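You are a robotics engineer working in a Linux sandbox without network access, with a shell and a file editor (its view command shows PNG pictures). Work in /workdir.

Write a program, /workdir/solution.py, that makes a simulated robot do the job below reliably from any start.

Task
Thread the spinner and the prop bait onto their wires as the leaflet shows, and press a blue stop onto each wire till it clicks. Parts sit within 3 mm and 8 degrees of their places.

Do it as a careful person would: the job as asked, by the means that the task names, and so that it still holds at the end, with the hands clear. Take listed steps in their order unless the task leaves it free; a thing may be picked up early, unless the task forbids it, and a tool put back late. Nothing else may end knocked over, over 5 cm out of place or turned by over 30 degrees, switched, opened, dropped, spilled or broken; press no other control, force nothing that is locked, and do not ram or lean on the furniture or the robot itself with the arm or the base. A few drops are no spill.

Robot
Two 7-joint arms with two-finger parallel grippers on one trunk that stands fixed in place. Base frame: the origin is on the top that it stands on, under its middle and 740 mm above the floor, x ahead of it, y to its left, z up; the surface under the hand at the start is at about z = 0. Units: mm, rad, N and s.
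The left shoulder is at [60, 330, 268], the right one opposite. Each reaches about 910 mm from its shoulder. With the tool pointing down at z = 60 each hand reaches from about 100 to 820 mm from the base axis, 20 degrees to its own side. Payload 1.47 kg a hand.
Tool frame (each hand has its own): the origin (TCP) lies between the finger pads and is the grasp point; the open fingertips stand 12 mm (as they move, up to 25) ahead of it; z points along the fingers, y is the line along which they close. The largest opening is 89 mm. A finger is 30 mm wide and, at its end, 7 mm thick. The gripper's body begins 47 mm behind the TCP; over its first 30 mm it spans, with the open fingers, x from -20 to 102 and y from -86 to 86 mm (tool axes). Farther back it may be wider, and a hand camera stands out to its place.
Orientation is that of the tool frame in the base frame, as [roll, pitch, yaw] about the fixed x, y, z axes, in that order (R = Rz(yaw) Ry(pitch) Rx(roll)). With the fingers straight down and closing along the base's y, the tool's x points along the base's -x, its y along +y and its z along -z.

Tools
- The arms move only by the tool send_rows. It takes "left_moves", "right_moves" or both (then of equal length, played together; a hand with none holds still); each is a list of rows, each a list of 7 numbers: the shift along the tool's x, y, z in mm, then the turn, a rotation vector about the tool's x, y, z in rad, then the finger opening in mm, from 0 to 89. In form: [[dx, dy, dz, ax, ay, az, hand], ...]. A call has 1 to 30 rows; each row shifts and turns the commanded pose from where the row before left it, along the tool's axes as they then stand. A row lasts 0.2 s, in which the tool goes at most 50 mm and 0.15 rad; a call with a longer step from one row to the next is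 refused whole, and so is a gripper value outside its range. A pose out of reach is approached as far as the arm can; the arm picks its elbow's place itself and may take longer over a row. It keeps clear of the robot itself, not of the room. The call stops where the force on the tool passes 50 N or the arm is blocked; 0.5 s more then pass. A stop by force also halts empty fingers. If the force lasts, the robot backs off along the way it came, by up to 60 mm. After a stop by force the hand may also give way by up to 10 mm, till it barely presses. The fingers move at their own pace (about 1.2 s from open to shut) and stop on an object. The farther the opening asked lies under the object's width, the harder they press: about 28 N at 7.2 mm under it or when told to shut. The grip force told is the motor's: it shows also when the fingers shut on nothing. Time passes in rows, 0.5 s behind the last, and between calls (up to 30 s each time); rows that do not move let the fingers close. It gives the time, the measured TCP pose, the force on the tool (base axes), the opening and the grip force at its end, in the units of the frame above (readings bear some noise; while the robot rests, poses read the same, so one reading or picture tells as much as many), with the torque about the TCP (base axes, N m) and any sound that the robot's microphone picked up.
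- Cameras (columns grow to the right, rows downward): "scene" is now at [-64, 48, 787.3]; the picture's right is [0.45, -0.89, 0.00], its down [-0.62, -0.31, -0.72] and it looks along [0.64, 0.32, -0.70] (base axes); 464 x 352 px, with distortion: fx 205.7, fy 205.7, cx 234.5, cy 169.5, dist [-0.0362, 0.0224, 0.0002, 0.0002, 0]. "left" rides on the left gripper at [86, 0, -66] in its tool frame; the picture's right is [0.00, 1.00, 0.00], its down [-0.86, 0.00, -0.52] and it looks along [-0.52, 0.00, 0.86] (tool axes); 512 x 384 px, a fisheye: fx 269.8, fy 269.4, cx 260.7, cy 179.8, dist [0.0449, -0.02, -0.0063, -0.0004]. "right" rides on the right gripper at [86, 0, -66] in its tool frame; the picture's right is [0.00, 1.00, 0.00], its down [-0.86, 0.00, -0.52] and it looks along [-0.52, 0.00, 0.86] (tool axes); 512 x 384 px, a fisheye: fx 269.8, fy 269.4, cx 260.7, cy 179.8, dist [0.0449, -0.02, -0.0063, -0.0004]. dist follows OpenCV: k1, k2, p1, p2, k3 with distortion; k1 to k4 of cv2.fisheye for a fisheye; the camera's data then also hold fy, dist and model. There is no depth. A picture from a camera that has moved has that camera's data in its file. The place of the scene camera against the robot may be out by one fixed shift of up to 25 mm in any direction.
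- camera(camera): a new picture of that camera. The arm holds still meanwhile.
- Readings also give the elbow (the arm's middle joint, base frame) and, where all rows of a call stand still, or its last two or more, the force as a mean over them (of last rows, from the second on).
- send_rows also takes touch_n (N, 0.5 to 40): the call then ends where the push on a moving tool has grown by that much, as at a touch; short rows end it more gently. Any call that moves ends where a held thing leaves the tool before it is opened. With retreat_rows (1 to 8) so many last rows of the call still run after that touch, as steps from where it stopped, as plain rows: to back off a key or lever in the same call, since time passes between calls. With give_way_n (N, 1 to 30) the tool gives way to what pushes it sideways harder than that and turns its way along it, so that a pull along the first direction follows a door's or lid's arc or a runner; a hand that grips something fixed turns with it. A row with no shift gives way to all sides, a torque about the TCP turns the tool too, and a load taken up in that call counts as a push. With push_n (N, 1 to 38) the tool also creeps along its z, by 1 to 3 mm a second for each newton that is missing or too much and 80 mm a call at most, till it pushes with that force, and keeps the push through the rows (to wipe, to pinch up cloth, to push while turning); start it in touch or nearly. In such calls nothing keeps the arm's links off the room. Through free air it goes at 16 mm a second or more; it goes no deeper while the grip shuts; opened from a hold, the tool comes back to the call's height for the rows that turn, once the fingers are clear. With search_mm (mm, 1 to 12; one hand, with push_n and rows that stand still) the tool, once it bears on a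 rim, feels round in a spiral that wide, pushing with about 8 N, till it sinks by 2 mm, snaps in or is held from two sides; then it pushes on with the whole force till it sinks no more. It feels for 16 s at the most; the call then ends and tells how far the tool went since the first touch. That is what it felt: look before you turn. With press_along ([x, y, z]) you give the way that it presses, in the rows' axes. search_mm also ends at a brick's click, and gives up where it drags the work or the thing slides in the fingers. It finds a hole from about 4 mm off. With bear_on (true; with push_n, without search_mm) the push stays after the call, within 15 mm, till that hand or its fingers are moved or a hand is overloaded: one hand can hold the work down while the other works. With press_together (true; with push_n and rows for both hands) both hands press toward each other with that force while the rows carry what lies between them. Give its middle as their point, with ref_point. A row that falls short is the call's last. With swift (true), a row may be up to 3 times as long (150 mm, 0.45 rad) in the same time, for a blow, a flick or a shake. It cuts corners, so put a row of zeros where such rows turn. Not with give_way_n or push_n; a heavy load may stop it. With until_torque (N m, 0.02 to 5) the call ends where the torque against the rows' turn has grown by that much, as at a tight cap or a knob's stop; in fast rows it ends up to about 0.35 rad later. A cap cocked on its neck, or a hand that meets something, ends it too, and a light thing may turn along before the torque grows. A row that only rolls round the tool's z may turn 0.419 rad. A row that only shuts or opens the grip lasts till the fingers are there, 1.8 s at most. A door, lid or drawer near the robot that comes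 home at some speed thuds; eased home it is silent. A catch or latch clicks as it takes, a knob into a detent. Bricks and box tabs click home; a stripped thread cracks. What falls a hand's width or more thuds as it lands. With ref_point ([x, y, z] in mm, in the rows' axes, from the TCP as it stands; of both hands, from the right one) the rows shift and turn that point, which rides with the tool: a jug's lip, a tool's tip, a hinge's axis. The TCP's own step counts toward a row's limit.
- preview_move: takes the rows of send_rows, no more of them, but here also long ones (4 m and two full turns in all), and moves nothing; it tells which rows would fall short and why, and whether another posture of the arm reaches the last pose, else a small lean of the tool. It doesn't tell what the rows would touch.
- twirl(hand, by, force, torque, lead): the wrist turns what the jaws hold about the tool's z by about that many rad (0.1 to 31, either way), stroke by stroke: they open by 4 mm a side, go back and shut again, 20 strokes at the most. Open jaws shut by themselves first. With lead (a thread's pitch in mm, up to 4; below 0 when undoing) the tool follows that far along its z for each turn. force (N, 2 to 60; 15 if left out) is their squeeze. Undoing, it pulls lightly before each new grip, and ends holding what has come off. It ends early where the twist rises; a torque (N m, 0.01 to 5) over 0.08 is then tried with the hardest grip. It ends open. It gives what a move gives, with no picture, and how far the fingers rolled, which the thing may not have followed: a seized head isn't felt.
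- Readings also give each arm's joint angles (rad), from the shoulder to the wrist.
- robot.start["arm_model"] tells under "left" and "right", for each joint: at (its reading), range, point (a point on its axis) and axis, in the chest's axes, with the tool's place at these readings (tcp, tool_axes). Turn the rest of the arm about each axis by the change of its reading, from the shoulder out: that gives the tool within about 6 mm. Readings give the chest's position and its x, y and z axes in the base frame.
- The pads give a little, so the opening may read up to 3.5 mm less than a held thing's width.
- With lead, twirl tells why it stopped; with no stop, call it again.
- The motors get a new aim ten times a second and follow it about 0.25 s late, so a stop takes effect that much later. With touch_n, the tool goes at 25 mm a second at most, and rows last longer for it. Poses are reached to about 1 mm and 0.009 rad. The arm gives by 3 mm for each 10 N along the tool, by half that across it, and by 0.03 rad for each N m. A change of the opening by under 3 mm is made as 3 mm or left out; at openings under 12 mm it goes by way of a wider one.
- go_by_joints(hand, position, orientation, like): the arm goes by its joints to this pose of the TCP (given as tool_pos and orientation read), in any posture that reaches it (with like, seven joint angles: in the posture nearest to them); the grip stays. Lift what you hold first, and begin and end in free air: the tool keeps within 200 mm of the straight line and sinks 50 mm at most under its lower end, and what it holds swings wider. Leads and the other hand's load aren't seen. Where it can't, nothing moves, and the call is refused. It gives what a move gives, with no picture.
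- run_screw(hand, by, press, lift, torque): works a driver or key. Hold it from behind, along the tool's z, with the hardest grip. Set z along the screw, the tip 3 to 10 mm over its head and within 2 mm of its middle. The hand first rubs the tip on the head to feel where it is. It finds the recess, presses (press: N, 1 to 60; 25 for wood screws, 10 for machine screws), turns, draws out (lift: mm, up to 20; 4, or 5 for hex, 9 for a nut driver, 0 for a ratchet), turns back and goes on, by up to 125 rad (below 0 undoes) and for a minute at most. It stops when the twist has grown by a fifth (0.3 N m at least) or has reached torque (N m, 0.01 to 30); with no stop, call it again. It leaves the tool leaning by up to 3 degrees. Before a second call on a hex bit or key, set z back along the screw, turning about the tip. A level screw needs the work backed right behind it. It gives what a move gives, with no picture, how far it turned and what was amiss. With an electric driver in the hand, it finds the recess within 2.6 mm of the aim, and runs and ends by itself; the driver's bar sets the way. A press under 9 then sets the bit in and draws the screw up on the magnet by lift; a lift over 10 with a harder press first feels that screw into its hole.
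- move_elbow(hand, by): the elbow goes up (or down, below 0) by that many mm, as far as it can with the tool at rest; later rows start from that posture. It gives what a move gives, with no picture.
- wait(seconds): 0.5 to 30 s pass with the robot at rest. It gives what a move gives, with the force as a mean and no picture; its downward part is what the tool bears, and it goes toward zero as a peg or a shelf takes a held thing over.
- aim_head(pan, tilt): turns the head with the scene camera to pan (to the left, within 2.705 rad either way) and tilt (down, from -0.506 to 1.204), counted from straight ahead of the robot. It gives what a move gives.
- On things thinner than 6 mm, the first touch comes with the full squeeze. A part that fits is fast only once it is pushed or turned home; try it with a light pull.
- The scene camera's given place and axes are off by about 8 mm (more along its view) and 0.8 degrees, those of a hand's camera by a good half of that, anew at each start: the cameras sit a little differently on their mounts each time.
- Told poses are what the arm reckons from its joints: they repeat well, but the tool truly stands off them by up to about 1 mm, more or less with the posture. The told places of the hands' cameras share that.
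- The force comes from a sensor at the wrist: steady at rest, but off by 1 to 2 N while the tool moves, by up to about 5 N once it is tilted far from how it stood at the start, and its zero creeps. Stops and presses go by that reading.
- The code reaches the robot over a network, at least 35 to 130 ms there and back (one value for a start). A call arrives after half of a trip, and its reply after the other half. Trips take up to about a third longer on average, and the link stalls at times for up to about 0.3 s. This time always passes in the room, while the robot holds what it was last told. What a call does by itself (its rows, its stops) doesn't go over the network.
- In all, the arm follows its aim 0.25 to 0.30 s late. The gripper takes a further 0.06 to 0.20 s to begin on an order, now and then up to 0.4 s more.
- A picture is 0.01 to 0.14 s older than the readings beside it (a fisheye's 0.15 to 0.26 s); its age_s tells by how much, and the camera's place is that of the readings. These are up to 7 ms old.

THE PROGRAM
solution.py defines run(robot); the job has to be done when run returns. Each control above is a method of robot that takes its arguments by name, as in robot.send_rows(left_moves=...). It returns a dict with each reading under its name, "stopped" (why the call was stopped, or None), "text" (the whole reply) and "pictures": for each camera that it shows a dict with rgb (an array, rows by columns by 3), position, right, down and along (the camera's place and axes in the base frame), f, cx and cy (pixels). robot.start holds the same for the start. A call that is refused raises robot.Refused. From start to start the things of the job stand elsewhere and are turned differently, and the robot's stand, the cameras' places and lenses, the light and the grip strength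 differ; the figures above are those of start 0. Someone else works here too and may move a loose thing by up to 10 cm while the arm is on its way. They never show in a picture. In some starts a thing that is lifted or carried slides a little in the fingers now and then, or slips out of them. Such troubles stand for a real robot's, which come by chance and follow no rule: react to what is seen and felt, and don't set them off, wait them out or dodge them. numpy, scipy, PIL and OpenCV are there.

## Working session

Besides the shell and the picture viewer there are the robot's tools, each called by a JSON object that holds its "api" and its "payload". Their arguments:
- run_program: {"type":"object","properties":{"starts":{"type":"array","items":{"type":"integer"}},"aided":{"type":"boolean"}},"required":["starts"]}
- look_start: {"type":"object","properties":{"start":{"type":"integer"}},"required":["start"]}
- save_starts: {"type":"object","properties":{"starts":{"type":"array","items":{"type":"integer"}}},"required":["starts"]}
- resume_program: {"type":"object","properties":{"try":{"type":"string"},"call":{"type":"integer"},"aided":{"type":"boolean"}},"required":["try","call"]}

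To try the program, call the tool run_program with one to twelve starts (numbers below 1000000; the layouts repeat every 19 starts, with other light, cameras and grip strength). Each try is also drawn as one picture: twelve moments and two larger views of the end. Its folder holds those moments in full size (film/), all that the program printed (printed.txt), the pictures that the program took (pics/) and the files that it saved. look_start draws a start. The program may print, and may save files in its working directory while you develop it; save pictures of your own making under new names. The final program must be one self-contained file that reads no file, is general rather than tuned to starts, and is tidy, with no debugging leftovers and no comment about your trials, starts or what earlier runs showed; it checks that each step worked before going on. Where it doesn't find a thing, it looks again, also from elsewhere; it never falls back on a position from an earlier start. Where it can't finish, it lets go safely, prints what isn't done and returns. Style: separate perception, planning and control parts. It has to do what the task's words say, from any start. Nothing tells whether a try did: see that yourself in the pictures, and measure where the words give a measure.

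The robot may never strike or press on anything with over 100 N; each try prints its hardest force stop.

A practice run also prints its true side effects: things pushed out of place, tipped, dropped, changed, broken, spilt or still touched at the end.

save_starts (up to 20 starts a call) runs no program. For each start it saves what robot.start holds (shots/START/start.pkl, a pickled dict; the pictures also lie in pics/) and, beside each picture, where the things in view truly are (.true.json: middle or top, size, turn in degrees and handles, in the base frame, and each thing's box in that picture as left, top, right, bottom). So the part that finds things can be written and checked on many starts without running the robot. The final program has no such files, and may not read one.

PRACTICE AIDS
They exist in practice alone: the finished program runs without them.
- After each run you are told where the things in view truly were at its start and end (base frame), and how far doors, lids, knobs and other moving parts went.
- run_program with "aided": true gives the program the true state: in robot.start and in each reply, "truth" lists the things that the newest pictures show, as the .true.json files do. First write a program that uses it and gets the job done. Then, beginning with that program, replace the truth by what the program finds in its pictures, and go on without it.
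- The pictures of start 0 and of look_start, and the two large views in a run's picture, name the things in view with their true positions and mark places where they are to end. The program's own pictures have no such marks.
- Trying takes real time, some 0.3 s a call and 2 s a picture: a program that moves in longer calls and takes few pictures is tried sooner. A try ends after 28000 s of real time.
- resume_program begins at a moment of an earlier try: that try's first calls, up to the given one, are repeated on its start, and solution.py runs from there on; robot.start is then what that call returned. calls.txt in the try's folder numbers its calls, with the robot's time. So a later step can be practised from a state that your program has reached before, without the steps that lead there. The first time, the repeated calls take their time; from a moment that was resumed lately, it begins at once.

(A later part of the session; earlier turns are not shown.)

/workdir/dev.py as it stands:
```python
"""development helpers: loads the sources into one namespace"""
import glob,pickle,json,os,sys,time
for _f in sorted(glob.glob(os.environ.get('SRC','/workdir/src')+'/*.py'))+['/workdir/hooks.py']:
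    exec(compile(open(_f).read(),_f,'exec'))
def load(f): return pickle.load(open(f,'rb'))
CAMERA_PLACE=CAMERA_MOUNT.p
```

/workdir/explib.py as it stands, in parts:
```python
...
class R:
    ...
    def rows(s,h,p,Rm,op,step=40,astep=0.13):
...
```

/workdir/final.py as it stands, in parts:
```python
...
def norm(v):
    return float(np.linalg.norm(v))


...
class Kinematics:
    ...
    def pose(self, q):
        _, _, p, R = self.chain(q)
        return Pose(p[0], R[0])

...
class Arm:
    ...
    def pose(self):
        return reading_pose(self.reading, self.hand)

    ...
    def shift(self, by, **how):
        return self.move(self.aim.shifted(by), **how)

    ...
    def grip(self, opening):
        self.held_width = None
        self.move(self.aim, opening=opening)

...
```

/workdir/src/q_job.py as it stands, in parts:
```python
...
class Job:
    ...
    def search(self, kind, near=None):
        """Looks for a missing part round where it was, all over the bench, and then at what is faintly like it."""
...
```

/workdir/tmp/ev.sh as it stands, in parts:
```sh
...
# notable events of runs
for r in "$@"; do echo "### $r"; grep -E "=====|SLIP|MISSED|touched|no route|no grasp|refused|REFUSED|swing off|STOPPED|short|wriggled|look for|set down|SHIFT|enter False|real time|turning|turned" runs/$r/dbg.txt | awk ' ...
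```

```bash
cd /workdir && cat > tmp/t98.py <<'E'
import glob,re,numpy as np,collections
n=collections.Counter(); rows=[]
for f in sorted(glob.glob('runs/0[234]*/dbg.txt')):
    kind=None; ent=None; stops=[]
    for l in open(f):
        m=re.search(r'===== (.*) (prop bait|spinner) ',l)
        if m: kind,wire=m[1],m[2]; ent=None
        if 'enter ' in l: ent=l.strip(); stops=[]
        if 'stopped at' in l and ent: stops.append(float(re.search(r'stopped at (\S+)',l)[1]))
        if 'seated' in l and ent:
            n[kind]+=1
            if stops: rows.append((kind,wire[:4],f.split('/')[1],ent[ent.index('enter'):],stops,l.split('seated')[1].strip()))
            ent=None
print(n)
for r in sorted(rows): print(*r)
E
python tmp/t98.py | cut -c1-190
```

```text
Counter({'white bead': 158, 'propeller': 156, 'red bead': 153, 'stop': 141, 'skirt': 90, 'striped body': 78, 'bullet weight': 77, 'head': 73, 'spinner blade': 72})
head prop 022_start12 enter True [ -0.2   0.5 -14.8] [-0.2 -0.8  0.1] [143.0] -0.4 [-0.5 -0.1  0.5]
head prop 022_start17 enter True [  0.    0.2 -12.7] [-0.1 -0.9  0.4] [155.6, 153.9] 0.3 [-0.7 -1.1  1.6]
head prop 022_start8 enter True [ -0.3  -0.1 -15. ] [ 0.7 -0.3  0.1] [139.2, 139.2] 11.2 [ 0.4 -0.6  1.1]
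propeller prop 039_start39 enter True [  0.1  -0.2 -14.2] [0.4 0.1 0.2] [142.4] 71.0 [1.9 3.4 2. ]
red bead prop 022_start8 enter True [  0.3  -0.4 -13.6] [ 0.1 -1.6  0.7] [125.6, 125.6] 11.6 [ 0.2 -1.2  1.3]
red bead prop 042_start30 enter True [ -0.7   0.  -14.7] [-3.   3.7  1.6] [130.7] 0.6 [-1.7  1.9  1.2]
red bead spin 042_start28 enter True [  0.   -0.5 -15.7] [-1.2  1.2 -0.6] [132.0] -0.3 [-0.1 -0.1 -0.1]
skirt spin 021_start0 enter True [ -0.4   0.5 -13.3] [ 0.3 -0.8 -0.1] [47.0] -0.2 [ 0.  -0.5  0.6]
skirt spin 021_start12 enter True [ -0.1  -0.3 -14.3] [-0.4  0.1 -0.3] [106.1, 87.7, 57.4] 1.1 [-0.4  0.2 -0.2]
skirt spin 022_start10 enter True [  0.3  -0.9 -13.4] [-0.2 -0.2 -0.1] [148.1, 147.9] 107.9 [-0.1  0.1  0.5]
skirt spin 022_start13 enter True [ -0.6  -0.5 -14.5] [-0.1 -0.1  0.2] [127.3, 60.7] -0.8 [-0.1  0.   0.6]
skirt spin 022_start8 enter True [  2.   -1.  -14.4] [ 0.4 -1.2 -0.1] [140.8, 129.5] 2.6 [ 0.5 -1.   0.5]
skirt spin 023_start15 enter True [  1.2   0.7 -11.6] [-2.1  0.   4.8] [149.0, 147.8, 146.8, 145.6] 105.6 [-0.2  0.4 -0.1]
skirt spin 023_start6 enter True [  0.4  -0.7 -13.5] [-2.2 -5.3  3.7] [122.8, 121.6, 66.8] 0.5 [-1.  -1.9  1.5]
skirt spin 027_start1 enter True [  1.9  -0.3 -15.5] [-0.5  0.2 -1.1] [128.6] 2.8 [-0.3  0.   0. ]
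skirt spin 027_start10 enter True [  0.3   0.5 -13.2] [-0.7 -0.9  0.8] [65.0] 1.0 [-0.1 -0.1  0. ]
skirt spin 027_start11 enter True [  0.5  -0.  -14.2] [-0.7  1.2  0.3] [119.9] 1.6 [-0.6  1.4 -0.2]
skirt spin 030_start19 enter True [  0.4  -0.6 -14.2] [-0.4  0.7 -1.4] [109.5] -0.3 [ 0.   0.7 -0.3]
skirt spin 030_start23 enter True [  0.1   0.3 -13.3] [-0.8  0.9 -2.3] [117.9] 73.8 [-0.7  0.5 -1.9]
skirt spin 030_start27 enter True [  1.    0.3 -14.4] [ 0.1 -0.3  0.4] [115.9] 3.8 [-0.3 -0.3  0.4]
skirt spin 030_start29 enter True [  0.1  -0.3 -14.2] [-1.9 -1.4  0.7] [90.5] 1.6 [-0.2  0.3 -0.1]
skirt spin 031_start24 enter True [ -0.2  -0.1 -13.9] [-0.1  0.2  0.2] [62.8] -0.7 [0.1 0.4 0.6]
skirt spin 031_start33 enter True [  0.9  -0.6 -14.1] [ 0.1  0.2 -0.1] [79.3] 0.4 [0.1 0.  0.4]
skirt spin 031_start38 enter True [ -0.1  -0.6 -13.3] [-0.1  0.6  0.4] [49.6] -0.1 [0.1 0.6 0.7]
skirt spin 031_start40 enter True [ -0.   -0.1 -14.8] [ 2.2  0.  -0.4] [105.5] -0.1 [2.2 0.3 0.2]
skirt spin 031_start5 enter True [  1.1   0.4 -14.3] [-0.2 -0.1 -0.3] [113.7, 99.3] -0.0 [0.1 0.2 0.8]
skirt spin 039_start41 enter True [  0.4   0.4 -14.2] [ 0.1 -0.2  0.2] [114.1] 61.1 [-0.1  0.   0.2]
skirt spin 039_start42 enter True [ -0.5   0.1 -14.1] [ 0.2  0.6 -0.8] [144.5] 73.7 [ 0.8  0.  -1.1]
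skirt spin 039_start44 enter True [ -0.2  -0.2 -15. ] [-0.3 -1.2  1. ] [136.1, 97.8] 2.3 [-0.3 -0.8  1. ]
skirt spin 040_start52 enter True [  0.1   0.1 -14.6] [ 0.1  0.4 -0.3] [76.8] -0.4 [-0.4  0.5 -0.2]
skirt spin 040_start59 enter True [ -0.3   0.  -13.2] [-0.1 -0.2  0. ] [101.2] 1.2 [-0.2  0.   0. ]
skirt spin 040_start63 enter True [  0.1  -0.4 -13.5] [ 0.  -0.4 -0.1] [123.4, 107.6] 0.1 [ 0.  -0.5  0.8]
skirt spin 042_start28 enter True [ -0.1  -0.  -15. ] [ 0.6 -0.1 -0.1] [75.9] 2.2 [ 0.   0.6 -0.2]
skirt spin 042_start33 enter True [  0.7  -0.3 -14.1] [ 0.1 -0.2  0.1] [48.2] 0.4 [-0.2  0.2  0.5]
striped body prop 021_start0 enter True [ -0.9  -0.5 -13.9] [-3.5 -0.7  1.1] [104.3] 0.1 [-0.3  0.1  0.6]
striped body prop 022_start7 enter True [ -0.1   0.1 -13.8] [-3.  -0.2  1.9] [124.6] 0.3 [0.  0.  1.4]
striped body prop 022_start8 enter True [  0.4  -0.9 -14.7] [ 0.1 -1.5  1.1] [77.7, 77.7] 11.7 [-0.6 -1.   2. ]
striped body prop 031_start25 enter True [  2.4   1.8 -14.2] [-1.7 -0.2 -0.6] [153.7] 0.3 [-1.8 -1.1 -0.8]
striped body prop 039_start44 enter True [  1.    1.2 -14.4] [ 0.1 -0.2  3.4] [151.0] -2.7 [-0.5 -0.8  3.2]
striped body prop 040_start53 enter True [ -2.7   1.2 -13.6] [-1.9  0.3  1.2] [157.3, 152.0] 0.3 [-1.8  0.   0.2]
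striped body prop 040_start60 enter True [  0.6   0.2 -14. ] [ 0.5 -0.1  0.3] [72.0, 72.0] 6.0 [0.3 0.5 1.1]
white bead prop 021_start1 enter True [  0.2  -0.  -12.4] [-2.2  0.9  0.8] [103.1] 9.9 [-1.7  1.6  0.5]
white bead prop 022_start12 enter True [  0.1  -0.2 -13.9] [-3.2 -0.8  1.1] [93.4] 12.3 [-0.1 -0.1  0.1]
white bead prop 023_start12 enter True [  0.2   0.2 -15.3] [-0.4  0.  -0.2] [83.5] 11.3 [-0.5  0.5 -0.3]
white bead prop 030_start23 enter True [ -0.6  -0.3 -13. ] [-4.   0.3 -0.5] [126.0] 11.6 [-0.6  0.7 -2.1]
white bead prop 030_start32 enter True [  0.7   0.4 -12.7] [-0.5 -0.1  0.9] [142.2] -0.1 [0.1 0.8 1.6]
white bead prop 041_start13 enter True [ -0.4  -0.1 -13.8] [-0.3  0.1  0.5] [133.4] 11.4 [-0.3  0.   0.8]
white bead prop 041_start5 enter True [ -0.2  -0.1 -14.1] [-0.2  0.4  0.3] [157.9] 14.8 [-0.4 -0.3  0.5]
white bead prop 042_start31 enter True [  0.1  -0.4 -12.8] [0.4 0.5 0.2] [161.0, 161.1] 109.1 [0.3 0.9 0.7]
white bead prop 042_start31 enter True [  2.   -2.1 -13.8] [ 0.4 -1.   2.4] [145.0, 145.0] 93.0 [ 0.7 -0.3  1. ]
white bead spin 022_start12 enter True [  2.4  -1.2 -13.5] [ 3.4 -1.7  1.7] [144.7, 144.8] 21.8 [-0.1 -0.8  0.7]
white bead spin 040_start62 enter True [  0.8   0.1 -11.8] [ 0.9 -0.9 -0.3] [149.7] 14.7 [ 0.  -0.7 -1.4]
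```

```bash
cd /workdir && (cat tmp/JAM; cat <<'E'
def _main(robot):
    arm=Arm(robot,'left'); arm.asked_opening=0.0; tb(arm)
    arm.grip(28); arm.shift(14*UP,step=5); arm.grip(4); tb(arm)
    for i in range(24):
        arm.shift(-2.0*UP,rest=2); print(i,'tcp',arm.pose.p,'F',arm.force,'op',arm.opening)
        if i%6==5: tb(arm)
        if norm(arm.force)>42: break
    tb(arm)
E
) > tmp/EXP
```

```text
(no output)
```

{"api": "resume_program", "payload": {"try": "042_start31", "call": 130, "aided": true}}

```text
start 31: the program ran to its end; ended at 247 s after 21 calls; force stops 0; side effects: wire white04 is still touched; wire vice is still touched; picture: runs/048_start31/film.png
truly, at the start (base frame, mm): wire holder middle [619.0, 322.0, 88.0], turned -135.0 degrees; lure skirt middle [559.0, 503.0, 21.0], turned 50.0 degrees; bullet weight middle [759.0, 583.0, 14.0], turned -58.0 degrees; red bead middle [528.0, 428.0, 7.0], turned 173.0 degrees; spinner blade middle [547.0, 354.0, 6.0], turned 54.0 degrees; white bead middle [395.0, 169.0, 19.0], turned -61.0 degrees; lure propeller middle [395.0, 272.0, 26.0], turned -146.0 degrees; white bead middle [867.0, 425.0, 7.0], turned 25.0 degrees; striped lure body middle [340.0, 319.0, 36.0], turned 59.0 degrees; red bead middle [494.0, 543.0, 7.0], turned -154.0 degrees; lure head middle [640.0, 217.0, 13.0], turned 175.0 degrees; lure propeller middle [429.0, 220.0, 26.0], turned -146.0 degrees; wire stop middle [751.0, 383.0, 19.0], turned -174.0 degrees; wire stop middle [327.0, 220.0, 6.0], turned -178.0 degrees; lure parts board middle [413.0, 245.0, 14.0], turned -146.0 degrees; blue t-shirt middle [241.0, 24.0, 30.0], its own corners (two of the hem, then the upper outer ends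) [[345.0, 79.0, 3.0], [204.0, 67.0, 2.0], [205.0, 47.0, 14.0], [321.0, -2.0, 1.0]], the middle of its top edge [176.0, -1.0, 5.0], 19% lying open
truly, at the end (base frame, mm): wire holder middle [619.0, 321.0, 88.0], turned -135.0 degrees; lure skirt middle [655.0, 357.0, 61.0], turned 76.0 degrees; bullet weight middle [759.0, 583.0, 14.0], turned -58.0 degrees; red bead middle [528.0, 428.0, 7.0], turned 173.0 degrees; spinner blade middle [547.0, 354.0, 6.0], turned 54.0 degrees; white bead middle [583.0, 286.0, 153.0], turned -39.0 degrees; lure propeller middle [395.0, 272.0, 26.0], turned -146.0 degrees; white bead middle [867.0, 425.0, 7.0], turned 25.0 degrees; striped lure body middle [340.0, 319.0, 36.0], turned 59.0 degrees; red bead middle [494.0, 543.0, 7.0], turned -154.0 degrees; lure head middle [640.0, 217.0, 13.0], turned 175.0 degrees; lure propeller middle [583.0, 287.0, 46.0], turned -135.0 degrees; wire stop middle [751.0, 383.0, 19.0], turned -174.0 degrees; wire stop middle [327.0, 220.0, 6.0], turned -178.0 degrees; leaflet middle [777.0, 163.0, 133.0], turned -135.0 degrees; lure parts board middle [413.0, 245.0, 14.0], turned -146.0 degrees
 tcp [580.3 288.2 174.7] F [ 0.7 -0.3  1. ] op 12.8 [([583.0, 287.0, 153.0], -40.0, 10)] [([619.0, 322.0, 88.0], -135.0, 0)]
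 tcp [580.1 288.3 188.1] F [-0.1 -0.2  0.2] op 3.8 [([583.0, 287.0, 153.0], -40.0, 10)] [([619.0, 322.0, 88.0], -135.0, 0)]
0 tcp [580.5 287.9 187.5] F [-0.5 -0.2  2.7] op 1.6
1 tcp [580.5 287.9 187.5] F [-2.3 -0.5  6. ] op 1.6
2 tcp [580.5 287.9 187.5] F [-4.2 -0.7  9.7] op 1.6
3 tcp [580.4 287.9 187.4] F [-5.8 -0.9 12.6] op 1.6
4 tcp [580.4 287.9 187.4] F [-7.6 -0.8 16.3] op 1.6
5 tcp [580.4 287.9 187.3] F [-9.2 -0.7 19.3] op 1.6
 tcp [580.4 287.9 187.3] F [-9.2 -0.7 19.3] op 1.6 [] [([619.0, 322.0, 88.0], -135.0, 0)]
6 tcp [580.4 287.9 187.1] F [-9.5 -1.9 22. ] op 1.6
7 tcp [580.5 287.9 187. ] F [-11.2  -2.1  25.6] op 1.6
8 tcp [580.7 288.  186.8] F [-12.8  -2.   28.6] op 1.6
9 tcp [580.9 287.8 186.7] F [-14.6  -2.1  32.1] op 1.6
10 tcp [581.2 287.4 186.6] F [-15.6  -2.5  35. ] op 1.6
11 tcp [580.9 287.7 186.4] F [-15.1  -2.5  37.7] op 1.6
 tcp [580.9 287.7 186.4] F [-15.1  -2.5  37.7] op 1.6 [] [([619.0, 322.0, 88.0], -135.0, 0)]
12 tcp [581.2 287.4 186.3] F [-17.3  -2.3  41.2] op 1.6
 tcp [581.2 287.4 186.3] F [-17.3  -2.3  41.2] op 1.6 [] [([619.0, 321.0, 88.0], -135.0, 0)]
```

```bash
cd /workdir && grep -n -B14 -A14 "enter True \[  2.4  -1.2" runs/022_start12/dbg.txt | grep -v "support\|view " | cut -c1-150; cat > tmp/t99.py <<'E'
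import glob,re,numpy as np,collections
rows=[]
for f in sorted(glob.glob('runs/0[234]*/dbg.txt')):
    kind=None; k=0; pre=[]
    for l in open(f):
        m=re.search(r'===== (.*) (prop bait|spinner) ',l)
        if m: kind,wire=m[1],m[2]; k=0; pre=[]
        if 'stopped at' in l or 'wriggled' in l: pre.append(l.split(']',1)[1].strip()[:18])
        if 'enter ' in l and kind and 'bead' in kind:
            a=re.findall(r'\[([^\]]*)\]',l); p=np.array(a[1].split(),float); F=np.array(a[2].split(),float)
            rows.append((round(float(np.hypot(*p[:2])),1),k,f.split('/')[1],kind,l.strip(),pre)); k+=1; pre=[]
        if 'seated' in l: pre=[]
d=np.array([r[0] for r in rows if r[1]==0]); print(len(d),np.percentile(d,[50,75,90,95,98]))
for r in sorted(rows,reverse=True):
    if r[0]>1.3 or r[5]: print(*r)
E
python tmp/t99.py | cut -c1-190
```

```text
628-[1132]   stopped at 166.4 [ 0.4 -0.6  1.3]
629-[1133]   stopped at 165.5 [ 0.5 -0.8  1.3]
630-[1134]   stopped at 164.7 [ 0.8 -0.8  1.4]
631-[1134] enter False [ 4.7 -2.3  2.7] [ 0.8 -0.8  1.4]
632-[1135] heard thud
633-[1135] thread plan -30 -165 130.53846153846155 [-0.3 -0.4  0.   2.5  1.2  0.6 -1.6]
636-[1142] in hand -1.8 score 228 next 157
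638-[1142] holder [ 0.1 -0.3  0. ] -0.0
639-[1145]   stopped at 155.2 [ 0.3 -0.5  1.1]
640-[1146]   stopped at 155.2 [-0.4 -0.5  1.4]
641-[1147]   wriggled to 153.2 [ 3.1 -2.1  2.3]
642:[1148] enter True [  2.4  -1.2 -13.5] [ 3.4 -1.7  1.7]
643-[1151]   feel 1.7
644-[1152]   stopped at 144.7 [ 0.9 -1.5  0.3]
645-[1153]   stopped at 144.8 [-0.1 -0.8  0.7]
646-[1153] seated 21.8 [-0.1 -0.8  0.7]
650-[1159] holder [-0.5  0.2  0. ] -0.1
651-[1159] on wire white bead -135
652-[1159] shows 124 0.99 1.65
653-[1159] ===== propeller prop bait 1722.7
310 [0.4   0.7   0.91  1.3   2.082]
5.2 0 022_start12 white bead [1134] enter False [ 4.7 -2.3  2.7] [ 0.8 -0.8  1.4] ['stopped at 167.3 [', 'stopped at 166.4 [', 'stopped at 165.5 [', 'stopped at 164.7 [']
3.4 0 023_start6 white bead [188] enter True [ -1.2   3.2 -15. ] [-0.8 -1.9  0.5] []
3.0 0 030_start5 red bead [467] enter True [  2.7   1.3 -13.9] [4.  0.2 2.1] ['stopped at 174.2 [', 'stopped at 174.2 [', 'wriggled to 172.8 ']
2.9 0 042_start31 white bead [125] enter True [  2.   -2.1 -13.8] [ 0.4 -1.   2.4] []
2.9 0 039_start49 red bead [428] enter True [  1.8  -2.3 -12.8] [ 1.7 -1.3  1.9] ['stopped at 172.2 [', 'stopped at 172.3 [', 'wriggled to 170.7 ', 'stopped at 169.9 [']
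2.7 1 022_start12 white bead [1148] enter True [  2.4  -1.2 -13.5] [ 3.4 -1.7  1.7] ['stopped at 155.2 [', 'stopped at 155.2 [', 'wriggled to 153.2 ']
2.4 0 039_start42 red bead [238] enter True [  2.3  -0.6 -15. ] [1.5 0.8 0.5] []
2.1 0 023_start14 red bead [234] enter True [ -1.5  -1.4 -14.6] [-0.3  0.   0.7] []
2.0 0 040_start57 red bead [261] enter True [  1.9   0.5 -14.8] [-0.5 -0.3 -0.3] []
1.9 0 021_start4 white bead [127] enter True [  1.8   0.5 -13.3] [ 0.2 -0.1  0.5] []
1.6 0 042_start23 red bead [229] enter True [ -0.9  -1.3 -14.6] [-4.1 -0.1  1.4] ['stopped at 152.4 [', 'stopped at 152.3 [', 'wriggled to 152.1 ']
1.6 0 031_start31 white bead [771] enter True [ -1.6   0.3 -13.6] [0.4 0.  0.5] ['stopped at 161.2 [']
1.6 0 030_start35 white bead [475] enter True [  1.6   0.4 -13.9] [-0.4  1.   0. ] []
1.5 0 040_start56 white bead [121] enter True [  1.4  -0.5 -14. ] [ 0.4 -0.4  0.2] []
1.4 0 040_start60 red bead [300] enter True [  0.8   1.2 -11.7] [ 0.9  0.6 -1.6] ['stopped at 174.1 [']
1.4 0 022_start13 white bead [291] enter True [ -1.3   0.5 -13.4] [-0.1  0.1  0.4] ['stopped at 173.3 [', 'stopped at 172.8 [', 'wriggled to 170.3 ']
1.1 0 042_start33 red bead [244] enter False [ 0.9 -0.6 -1.2] [-0.4  0.1  1.3] ['stopped at 160.9 [', 'stopped at 160.8 [']
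0.9 0 039_start51 white bead [127] enter True [  0.6   0.7 -14. ] [-1.3  1.8 -0.3] ['stopped at 174.1 [']
0.8 0 040_start62 white bead [655] enter True [  0.8   0.1 -11.8] [ 0.9 -0.9 -0.3] ['stopped at 151.8 [', 'stopped at 151.1 [', 'wriggled to 151.0 ']
0.8 0 040_start59 red bead [336] enter True [ -0.2   0.8 -10.6] [-2.2 -0.2  4.9] ['stopped at 165.5 [']
0.7 0 042_start30 red bead [385] enter True [ -0.7   0.  -14.7] [-3.   3.7  1.6] ['stopped at 174.8 [', 'stopped at 174.8 [', 'wriggled to 172.6 ']
0.7 0 040_start62 white bead [155] enter True [ -0.2  -0.7 -14.1] [-1.3 -0.9  1. ] ['stopped at 173.9 [', 'stopped at 173.8 [', 'wriggled to 170.8 ']
0.7 0 030_start23 white bead [129] enter True [ -0.6  -0.3 -13. ] [-4.   0.3 -0.5] ['stopped at 173.3 [', 'stopped at 174.7 [', 'wriggled to 171.8 ']
0.6 0 042_start30 white bead [561] enter True [ -0.4   0.4 -14.3] [-5.7  2.3  2.8] ['stopped at 159.8 [', 'stopped at 159.7 [', 'wriggled to 156.4 ']
0.6 0 039_start51 red bead [247] enter True [  0.2   0.6 -13.9] [-2.9 -0.4  0.5] ['stopped at 159.8 [', 'stopped at 159.5 [', 'wriggled to 157.3 ']
0.6 0 039_start41 white bead [212] enter True [  0.6   0.2 -13.4] [-0.4 -0.1  0.6] ['stopped at 172.9 [']
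0.6 0 031_start22 white bead [136] enter True [ -0.4   0.4 -13.7] [-0.4 -1.1 -0.7] ['stopped at 173.5 [']
0.6 0 030_start30 white bead [430] enter True [ -0.4   0.5 -13.3] [-0.1  2.3  2.5] ['stopped at 158.7 [']
0.5 0 039_start46 white bead [433] enter True [  0.   -0.5 -13.9] [0.4 0.3 0.1] ['stopped at 159.4 [']
0.5 0 031_start34 red bead [278] enter True [ -0.4  -0.3 -13.5] [-2.9 -1.   2.2] ['stopped at 173.0 [', 'stopped at 173.0 [', 'wriggled to 170.2 ']
0.5 0 030_start5 white bead [187] enter True [  0.1  -0.5 -13.8] [-0.1 -0.1 -0.2] ['stopped at 173.0 [', 'stopped at 174.0 [', 'wriggled to 171.0 ']
0.4 0 041_start13 white bead [352] enter True [ -0.4  -0.1 -13.8] [-0.3  0.1  0.5] ['stopped at 173.8 [']
0.4 0 040_start61 white bead [565] enter True [ -0.   -0.4 -14.9] [-3.7  0.3  1.6] ['stopped at 160.5 [', 'stopped at 160.5 [', 'wriggled to 158.6 ']
0.4 0 030_start30 white bead [132] enter True [ -0.3  -0.3 -13.1] [-2.1  2.9  2.8] ['stopped at 173.9 [', 'stopped at 173.9 [', 'wriggled to 171.0 ']
0.4 0 030_start30 red bead [282] enter False [ 0.3  0.2 -1. ] [-1.6  2.   1.2] ['stopped at 174.7 [', 'stopped at 175.0 [']
0.4 0 022_start13 red bead [506] enter True [ -0.1  -0.4 -15.4] [-4.3  0.4  1.8] ['stopped at 160.1 [', 'stopped at 160.3 [', 'wriggled to 158.3 ']
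0.3 0 040_start54 white bead [139] enter True [  0.1  -0.3 -13.1] [-2.3  1.   2.7] ['stopped at 173.3 [', 'stopped at 173.2 [', 'wriggled to 170.6 ']
0.3 0 039_start48 white bead [254] enter True [ -0.1   0.3 -15.1] [-1.1 -0.9  0.5] ['stopped at 173.2 [']
0.3 0 039_start48 red bead [441] enter True [ -0.   -0.3 -13.4] [-2.5 -0.3  1.2] ['stopped at 157.8 [']
0.3 0 021_start0 red bead [293] enter True [ -0.3  -0.1 -13. ] [-1.  -0.2 -0.3] ['stopped at 172.3 [']
0.2 0 040_start54 white bead [804] enter True [  0.   -0.2 -13. ] [-2.5 -0.7  3.3] ['stopped at 160.8 [', 'stopped at 160.8 [', 'wriggled to 157.7 ']
0.2 0 039_start49 red bead [284] enter True [  0.2   0.1 -14.6] [-3.  -1.   1.1] ['stopped at 158.5 [', 'stopped at 159.0 [', 'wriggled to 156.5 ']
0.2 0 031_start28 red bead [251] enter True [ -0.2   0.  -13.5] [ 0.1 -0.5  0. ] ['stopped at 158.7 [']
0.2 0 030_start27 white bead [389] enter True [ -0.2  -0.1 -14.5] [ 0.  -0.2  0.1] ['stopped at 159.7 [']
0.2 0 022_start12 white bead [378] enter True [  0.1  -0.2 -13.9] [-3.2 -0.8  1.1] ['stopped at 173.5 [', 'stopped at 173.4 [', 'wriggled to 171.2 ']
0.2 0 021_start1 white bead [134] enter True [  0.2  -0.  -12.4] [-2.2  0.9  0.8] ['stopped at 173.0 [']
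0.1 0 039_start47 red bead [263] enter True [ -0.1   0.1 -14.2] [-4.6 -1.6  0.5] ['stopped at 159.4 [', 'stopped at 159.6 [', 'wriggled to 157.2 ']
0.1 0 030_start36 red bead [455] enter True [  0.    0.1 -12.7] [-3.7 -1.   1.1] ['stopped at 159.8 [', 'stopped at 159.7 [', 'wriggled to 157.0 ']
0.1 0 021_start6 white bead [694] enter True [ -0.1  -0.1 -13.6] [-3.6 -3.8  2.3] ['stopped at 158.8 [']
```

```bash
cd /workdir && grep -H "grasp \[" runs/0[234]*/dbg.txt | python -c "
import sys,re
for l in sys.stdin:
    m=re.search(r'grasp \[([^\]]*)\]',l); z=float(m[1].split()[2])
    if z>48: print(l[5:130].rstrip())
"; echo; grep -H "load" runs/0[234]*/dbg.txt | python -c "
import sys,re
for l in sys.stdin:
    m=re.search(r'load \[([^\]]*)\]',l); z=float(m[1].split()[2])
    if z<-2.5: print(l[5:130].rstrip())
"; for s in 21 23; do sed -n '/KNOCK 11/,$p' runs/042_start$s/dbg.txt | grep -v "support\|view \|holder \[" | cut -c1-130 | sed -n '1,/=====/p'; done
```

```text
028_start18/dbg.txt:[30] grasp [682.  348.5 177.2] az 0 lean 29 Lt 46 pad [-7.5  0.  17.4] z 41  op 27.8 [-0.6  0.2  0.7  1.9
028_start18/dbg.txt:[50] grasp [682.3 349.3 176.8] az -28 lean 26 Lt 46 pad [-7.5  0.  17.4] z 41  op 27.8 [-0.3  0.3  0.3  1
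028_start18/dbg.txt:[72] grasp [682.6 349.3 176.6] az -28 lean 25 Lt 46 pad [-7.5  0.  17.4] z 41  op 27.8 [-0.3  0.3  0.3  1
028_start18/dbg.txt:[94] grasp [682.7 349.2 176.1] az -28 lean 25 Lt 46 pad [-7.5  0.  17.4] z 41  op 27.8 [-0.3  0.3  0.3  1
028_start18/dbg.txt:[116] grasp [682.4 349.2 176.6] az -28 lean 25 Lt 46 pad [-7.5  0.  17.4] z 41  op 27.8 [-0.3  0.3  0.3
028_start18/dbg.txt:[138] grasp [682.5 349.3 176.5] az -28 lean 25 Lt 46 pad [-7.5  0.  17.4] z 41  op 27.8 [-0.3  0.3  0.3
028_start18/dbg.txt:[160] grasp [682.4 349.3 176.4] az -28 lean 26 Lt 46 pad [-7.5  0.  17.4] z 41  op 27.8 [-0.3  0.3  0.3
028_start18/dbg.txt:[182] grasp [682.5 349.3 176.5] az -28 lean 25 Lt 46 pad [-7.5  0.  17.4] z 41  op 27.8 [-0.3  0.3  0.3
028_start18/dbg.txt:[204] grasp [682.5 349.2 176.5] az -28 lean 25 Lt 46 pad [-7.5  0.  17.4] z 41  op 27.8 [-0.3  0.3  0.3
028_start18/dbg.txt:[226] grasp [682.6 349.4 176.2] az -28 lean 26 Lt 46 pad [-7.5  0.  17.4] z 41  op 27.8 [-0.3  0.3  0.3
028_start18/dbg.txt:[248] grasp [682.6 349.2 176.3] az -28 lean 25 Lt 46 pad [-7.5  0.  17.4] z 41  op 27.8 [-0.3  0.3  0.3
028_start18/dbg.txt:[270] grasp [682.5 349.3 176.5] az -28 lean 25 Lt 46 pad [-7.5  0.  17.4] z 41  op 27.8 [-0.3  0.3  0.3
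042_start31/dbg.txt:[165] no grasp [582.6 285.4 152.8] [ 0.1 -0.1  1. ]
042_start31/dbg.txt:[197] grasp [582.5 286.1 154.7] az -51 lean 38 Lt 46 pad [-10.8   0.   20.8] z 7  op 28.2 [-0.2 -0.2  0.
042_start31/dbg.txt:[216] no grasp [582.4 286.5 154.5] [ 0.1 -0.1  1. ]
042_start31/dbg.txt:[250] grasp [582.3 282.6 154.7] az -81 lean 38 Lt 46 pad [-11.3   0.   21.3] z 7  op 28.2 [-0.4  0.2  0.2
042_start31/dbg.txt:[269] no grasp [582.5 283.  154.4] [ 0.1 -0.1  1. ]
042_start31/dbg.txt:[304] grasp [582.  279.4 155. ] az -22 lean 40 Lt 46 pad [-12.1   0.   22.1] z 7  op 28.2 [-1.  -0.7  0.9
042_start31/dbg.txt:[595] no grasp [650.8 342.6 104.9] [-0.2  0.5  0.8]

030_start5/dbg.txt:[280] load [-1.   0.1 -5.5]
031_start24/dbg.txt:[229] load [-0.8  0.1 -5.7]
031_start5/dbg.txt:[236] load [-0.2  0.2 -5.5]
039_start43/dbg.txt:[253] load [-0.5  0.2 -5.8]
040_start62/dbg.txt:[260] load [-0.5  0.1 -5.2]
042_start31/dbg.txt:[212] load [  1.3   1.7 -11.6]
042_start31/dbg.txt:[265] load [  1.6   1.1 -11.4]
[723] KNOCK 11 spinner 3 18 True
[723] turning -28 -28 52
[730]   holds 0.0 [ 0.3 -0.2  0.4]
[731]   turned (1.8279601578865277, 0.004106869251393335) [0.  0.3 0.7]
[743] KNOCK 11 prop bait 5 19 True
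[743] turning -7 -7 0
[750]   holds 0.0 [0.2 0.2 0.7]
[751]   turned (0.9154835053470646, 0.003861702731529342) [0.3 0.1 0.5]
[754] recheck spinner 3
[770] yaw spinner blade 119 seen 14.9 true 14
[770] askew 14.9
[770] twist False -15
[770] askew 14.9
[770] twist False -15
[770] askew 14.9
[770] twist False -15
[770] askew 14.9
[770] twist False -15
[770] askew 14.9
[770] twist False -15
[770] askew 14.9
[770] twist False -15
[770] askew 14.9
[770] twist False -15
[770] recheck prop bait 0
[785] yaw propeller 46 seen 0.2 true -3
[785] recheck prop bait 4
[785] holder None None
[785] yaw head 140 seen -0.4 true 1
[790] yaw head 140 seen 1.6 true 1
[790] recheck prop bait 5
[810] yaw propeller 159 seen 16.0 true 17
[810] askew 16.0
[810] nudge True -16
[820] turning -7 -7 0
[825]   holds 0.0 [-0.1 -0.1  0.1]
[826]   turned (1.2632441168774236, 0.004066499520805569) [0.  0.4 0.3]
[833] yaw propeller 159 seen 2.6 true 3
[833] askew 2.6
[833] ===== stop prop bait 1302.8
[660] KNOCK 11 prop bait 5 23 True
[660] turning 0 0 0
[665]   holds 0.0 [-0.5  0.6  1. ]
[666]   turned (0.8737210774707551, 0.0033966255086920138) [-0.6  1.   1. ]
[678] KNOCK 11 spinner 3 30 True
[678] turning -38 -38 52
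[684]   holds 0.0 [-1.1  0.5  0.8]
[685]   turned (1.4551433640911973, 0.004681752910750246) [-1.3  0.7  0.6]
[688] recheck spinner 3
[702] yaw spinner blade 119 seen 26.9 true 28
[702] askew 26.9
[702] twist False -27
[702] askew 26.9
[702] twist False -27
[702] askew 26.9
[702] twist False -27
[702] askew 26.9
[702] twist False -27
[702] askew 26.9
[702] twist False -27
[702] askew 26.9
[702] twist False -27
[702] askew 26.9
[702] twist False -27
[702] recheck prop bait 0
[721] yaw propeller 46 seen 2.9 true 0
[721] recheck prop bait 4
[721] holder None None
[721] yaw head 140 seen 0.8 true -2
[726] yaw head 140 seen -0.3 true -2
[726] recheck prop bait 5
[743] yaw propeller 159 seen 18.8 true 19
[743] askew 18.8
[743] nudge True -19
[753] turning 0 0 0
[758]   holds 0.0 [-0.8  0.8  1.4]
[759]   turned (0.6467538304141561, 0.0026251769138670236) [-0.4  1.   1.4]
[766] yaw propeller 159 seen 1.7 true 3
[766] askew 1.7
[766] ===== stop prop bait 1198.0
```

```bash
cd /workdir && for s in 20 25 26 28 30 33 36; do echo "--- $s"; sed -n '/KNOCK/,$p' runs/042_start$s/dbg.txt | awk '/KNOCK/{p=1} /=====/{p=0} p' | grep "KNOCK\|recheck\|yaw\|nudge\|twist" | sed 's/^\[[0-9]*\] //' | tr '\n' ';' | sed 's/recheck/\n  recheck/g; s/KNOCK/\nKNOCK/g; s/spinner blade/bl/g; s/propeller/pr/g'; echo; done
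```

```text
--- 20

KNOCK 9 prop bait 0 -18 False;
KNOCK 9 spinner 3 32 True;
  recheck spinner 3;yaw bl 119 seen 35.9 true 37;nudge True -36;yaw bl 119 seen 3.8 true 5;nudge True -7;yaw bl 119 seen 4.9 true 9;nudge True -12;yaw bl 119 seen -10.9 true -10;nudge True 11;yaw bl 119 seen 0.4 true 0;
  recheck prop bait 0;yaw pr 46 seen 1.8 true 1;
  recheck prop bait 4;yaw head 140 seen -0.2 true 0;yaw head 140 seen 0.2 true 0;
KNOCK 10 prop bait 0 30 False;
KNOCK 10 spinner 3 -19 True;
  recheck spinner 3;yaw bl 119 seen -18.0 true -18;nudge True 18;yaw bl 119 seen -0.9 true 0;
  recheck prop bait 0;yaw pr 46 seen 1.8 true 1;
  recheck prop bait 4;yaw head 140 seen 0.2 true 0;yaw head 140 seen 0.8 true 0;
  recheck prop bait 5;yaw pr 159 seen -0.8 true 1;
--- 25

KNOCK 8 spinner 3 39 True;
KNOCK 8 prop bait 0 -26 False;
  recheck spinner 3;yaw bl 119 seen 40.6 true 43;nudge True -41;yaw bl 119 seen -137.1 true 0;nudge True 137;yaw bl 119 seen 1.3 true 0;
  recheck prop bait 0;yaw pr 46 seen -0.7 true 0;
  recheck prop bait 4;yaw head 140 seen -0.2 true -2;yaw head 140 seen -0.8 true -2;
KNOCK 10 prop bait 5 -24 True;
KNOCK 10 spinner 3 -30 True;
  recheck spinner 3;yaw bl 119 seen -27.2 true -30;nudge True 27;yaw bl 119 seen -3.2 true -3;
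  recheck prop bait 0;yaw pr 46 seen 0.3 true 0;
  recheck prop bait 4;yaw head 140 seen -0.8 true -3;yaw head 140 seen -1.0 true -3;
  recheck prop bait 5;yaw pr 159 seen -23.6 true -24;nudge True 24;yaw pr 159 seen -1.8 true -2;
--- 26

KNOCK 7 prop bait 0 25 False;
KNOCK 7 spinner 3 -16 True;
  recheck spinner 3;yaw bl 119 seen -15.0 true -16;nudge True 15;yaw bl 119 seen 1.0 true 1;
  recheck prop bait 0;yaw pr 46 seen -3.3 true -2;
KNOCK 12 prop bait 0 40 False;
KNOCK 12 prop bait 5 -12 True;
  recheck spinner 3;yaw bl 119 seen 2.2 true 1;
  recheck prop bait 0;yaw pr 46 seen -3.5 true -2;
  recheck prop bait 4;yaw head 140 seen -1.8 true 1;yaw head 140 seen 2.8 true 1;
  recheck prop bait 5;yaw pr 159 seen -4.6 true -5;
--- 28

KNOCK 9 prop bait 0 33 False;
KNOCK 9 spinner 3 32 True;
  recheck spinner 3;yaw bl 119 seen 39.1 true 39;nudge True -39;yaw bl 119 seen -1.2 true -1;
  recheck prop bait 0;yaw pr 46 seen 0.2 true 1;
  recheck prop bait 4;yaw head 140 seen -0.6 true -2;yaw head 140 seen -0.5 true -2;
KNOCK 11 spinner 3 29 True;
KNOCK 11 prop bait 5 -20 True;
  recheck spinner 3;yaw bl 119 seen 26.5 true 25;nudge True -27;yaw bl 119 seen 4.5 true 6;nudge True -8;yaw bl 119 seen -1.2 true 0;
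  recheck prop bait 0;yaw pr 46 seen 0.1 true 1;
  recheck prop bait 4;yaw head 140 seen -0.5 true -5;yaw head 140 seen -2.9 true -5;
  recheck prop bait 5;yaw pr 159 seen -21.6 true -20;nudge True 22;yaw pr 159 seen -4.4 true -4;nudge True 8;yaw pr 159 seen -1.0 true -1;
--- 30

KNOCK 3 prop bait 0 15 True;
  recheck prop bait 0;yaw pr 46 seen 14.7 true 17;nudge True -15;yaw pr 46 seen -9.4 true -9;nudge True 9;yaw pr 46 seen -0.2 true 0;
KNOCK 12 spinner 3 33 False;
KNOCK 12 prop bait 0 -13 False;
  recheck spinner 3;yaw bl 119 seen -1.3 true -1;
  recheck prop bait 0;yaw pr 46 seen 1.1 true 0;
  recheck prop bait 4;yaw head 140 seen 0.2 true -2;yaw head 140 seen 0.8 true -2;
  recheck prop bait 5;yaw pr 159 seen -0.0 true 0;
--- 33

KNOCK 9 spinner 3 14 True;
KNOCK 9 prop bait 0 -21 False;
  recheck spinner 3;yaw bl 119 seen 15.2 true 14;nudge True -15;yaw bl 119 seen 3.7 true 3;nudge True -7;yaw bl 119 seen 0.4 true -2;
  recheck prop bait 0;yaw pr 46 seen 1.7 true 1;
  recheck prop bait 4;yaw head 140 seen 3.3 true 2;yaw head 140 seen 3.7 true 2;
KNOCK 10 prop bait 5 -34 True;
KNOCK 10 prop bait 0 13 False;
  recheck spinner 3;yaw bl 119 seen -0.9 true -2;
  recheck prop bait 0;yaw pr 46 seen 2.7 true 1;
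  recheck prop bait 4;yaw head 140 seen 4.8 true 0;yaw head 140 seen 3.5 true 0;
  recheck prop bait 5;yaw pr 159 seen -34.1 true -34;nudge True 34;yaw pr 159 seen -6.5 true -6;nudge True 12;yaw pr 159 seen 1.8 true 2;
--- 36

KNOCK 6 prop bait 0 13 False;
  recheck prop bait 0;yaw pr 46 seen 1.2 true 2;
KNOCK 12 prop bait 5 -39 True;
KNOCK 12 prop bait 0 -21 False;
  recheck spinner 3;yaw bl 119 seen 3.4 true 4;
  recheck prop bait 0;yaw pr 46 seen 1.3 true 1;
  recheck prop bait 4;yaw head 140 seen -0.6 true -3;yaw head 140 seen -0.8 true -3;
  recheck prop bait 5;yaw pr 159 seen -37.8 true -37;nudge True 38;yaw pr 159 seen -5.7 true -5;nudge True 10;yaw pr 159 seen -3.4 true -3;
```

```bash
cd /workdir; ls; ls tmp | head -100; wc -l src/*.py; cat solution.py
```

```text
__pycache__
build.py
datalib.py
dev.py
dset.py
explib.py
final.py
hooks.py
mont.py
mont2.py
pics
rl.py
runs
shots
solution.py
src
start0
tmp
tools_truth.py
view.py
D60.pkl
EXP
JAM
KNOCK
NUDGE
PLATE
RESUME
a.png
b.png
blk.sh
body.py
c1.py
c2.py
c3.py
c4.py
c5.py
cal1.py
cal2.py
calls.py
drops.py
e1.py
e2.py
e3.py
e4.py
e5.py
e6.py
e7.py
e70.py
e8.py
e9.py
ed.py
ev.sh
f1.py
f2.py
f3.py
l0.png
l1.png
l2.png
l3.png
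l4.png
l5.png
links.py
lint.py
m1.py
m2.py
m3.py
mc.py
mc_a.txt
mc_a0.txt
mc_b.txt
mc_b0.txt
mcmap.py
mounts.pkl
mounts2.pkl
nat.py
o1
o1.txt
o2
o2.txt
p1.py
pin1.py
pl1.py
pl2.py
pl_a.txt
pl_b.txt
pl_old.txt
ref.py
refu.py
rims_a.pkl
rims_b.pkl
s1.py
s2.py
s3.py
s4.py
s5.py
slide.py
solution_main.py
src_021
src_022
src_023
src_030
src_039
src_before31
src_before40
src_before42
stopfits.pkl
stopgroups.pkl
t1.py
t10.py
t10b.py
t2.py
t20.py
t21.py
t22.py
t23.py
t24.py
t3.py
t30.py
t31.py
t32.py
   124 src/a_geometry.py
    26 src/b_camera.py
    58 src/c_hand.py
   149 src/d_things.py
   204 src/d_zfixtures.py
   186 src/e_view.py
   255 src/f_fit.py
    59 src/g_plan.py
   503 src/h_find.py
    90 src/k_kinematics.py
    67 src/l_space.py
   570 src/m_planner.py
   124 src/p_arm.py
   628 src/q_job.py
  3043 total
exec(open('/workdir/dev.py').read())
_main=run
if os.path.exists('/workdir/tmp/EXP'): exec(open('/workdir/tmp/EXP').read())
def run(robot): dev_run(robot,_main)
```

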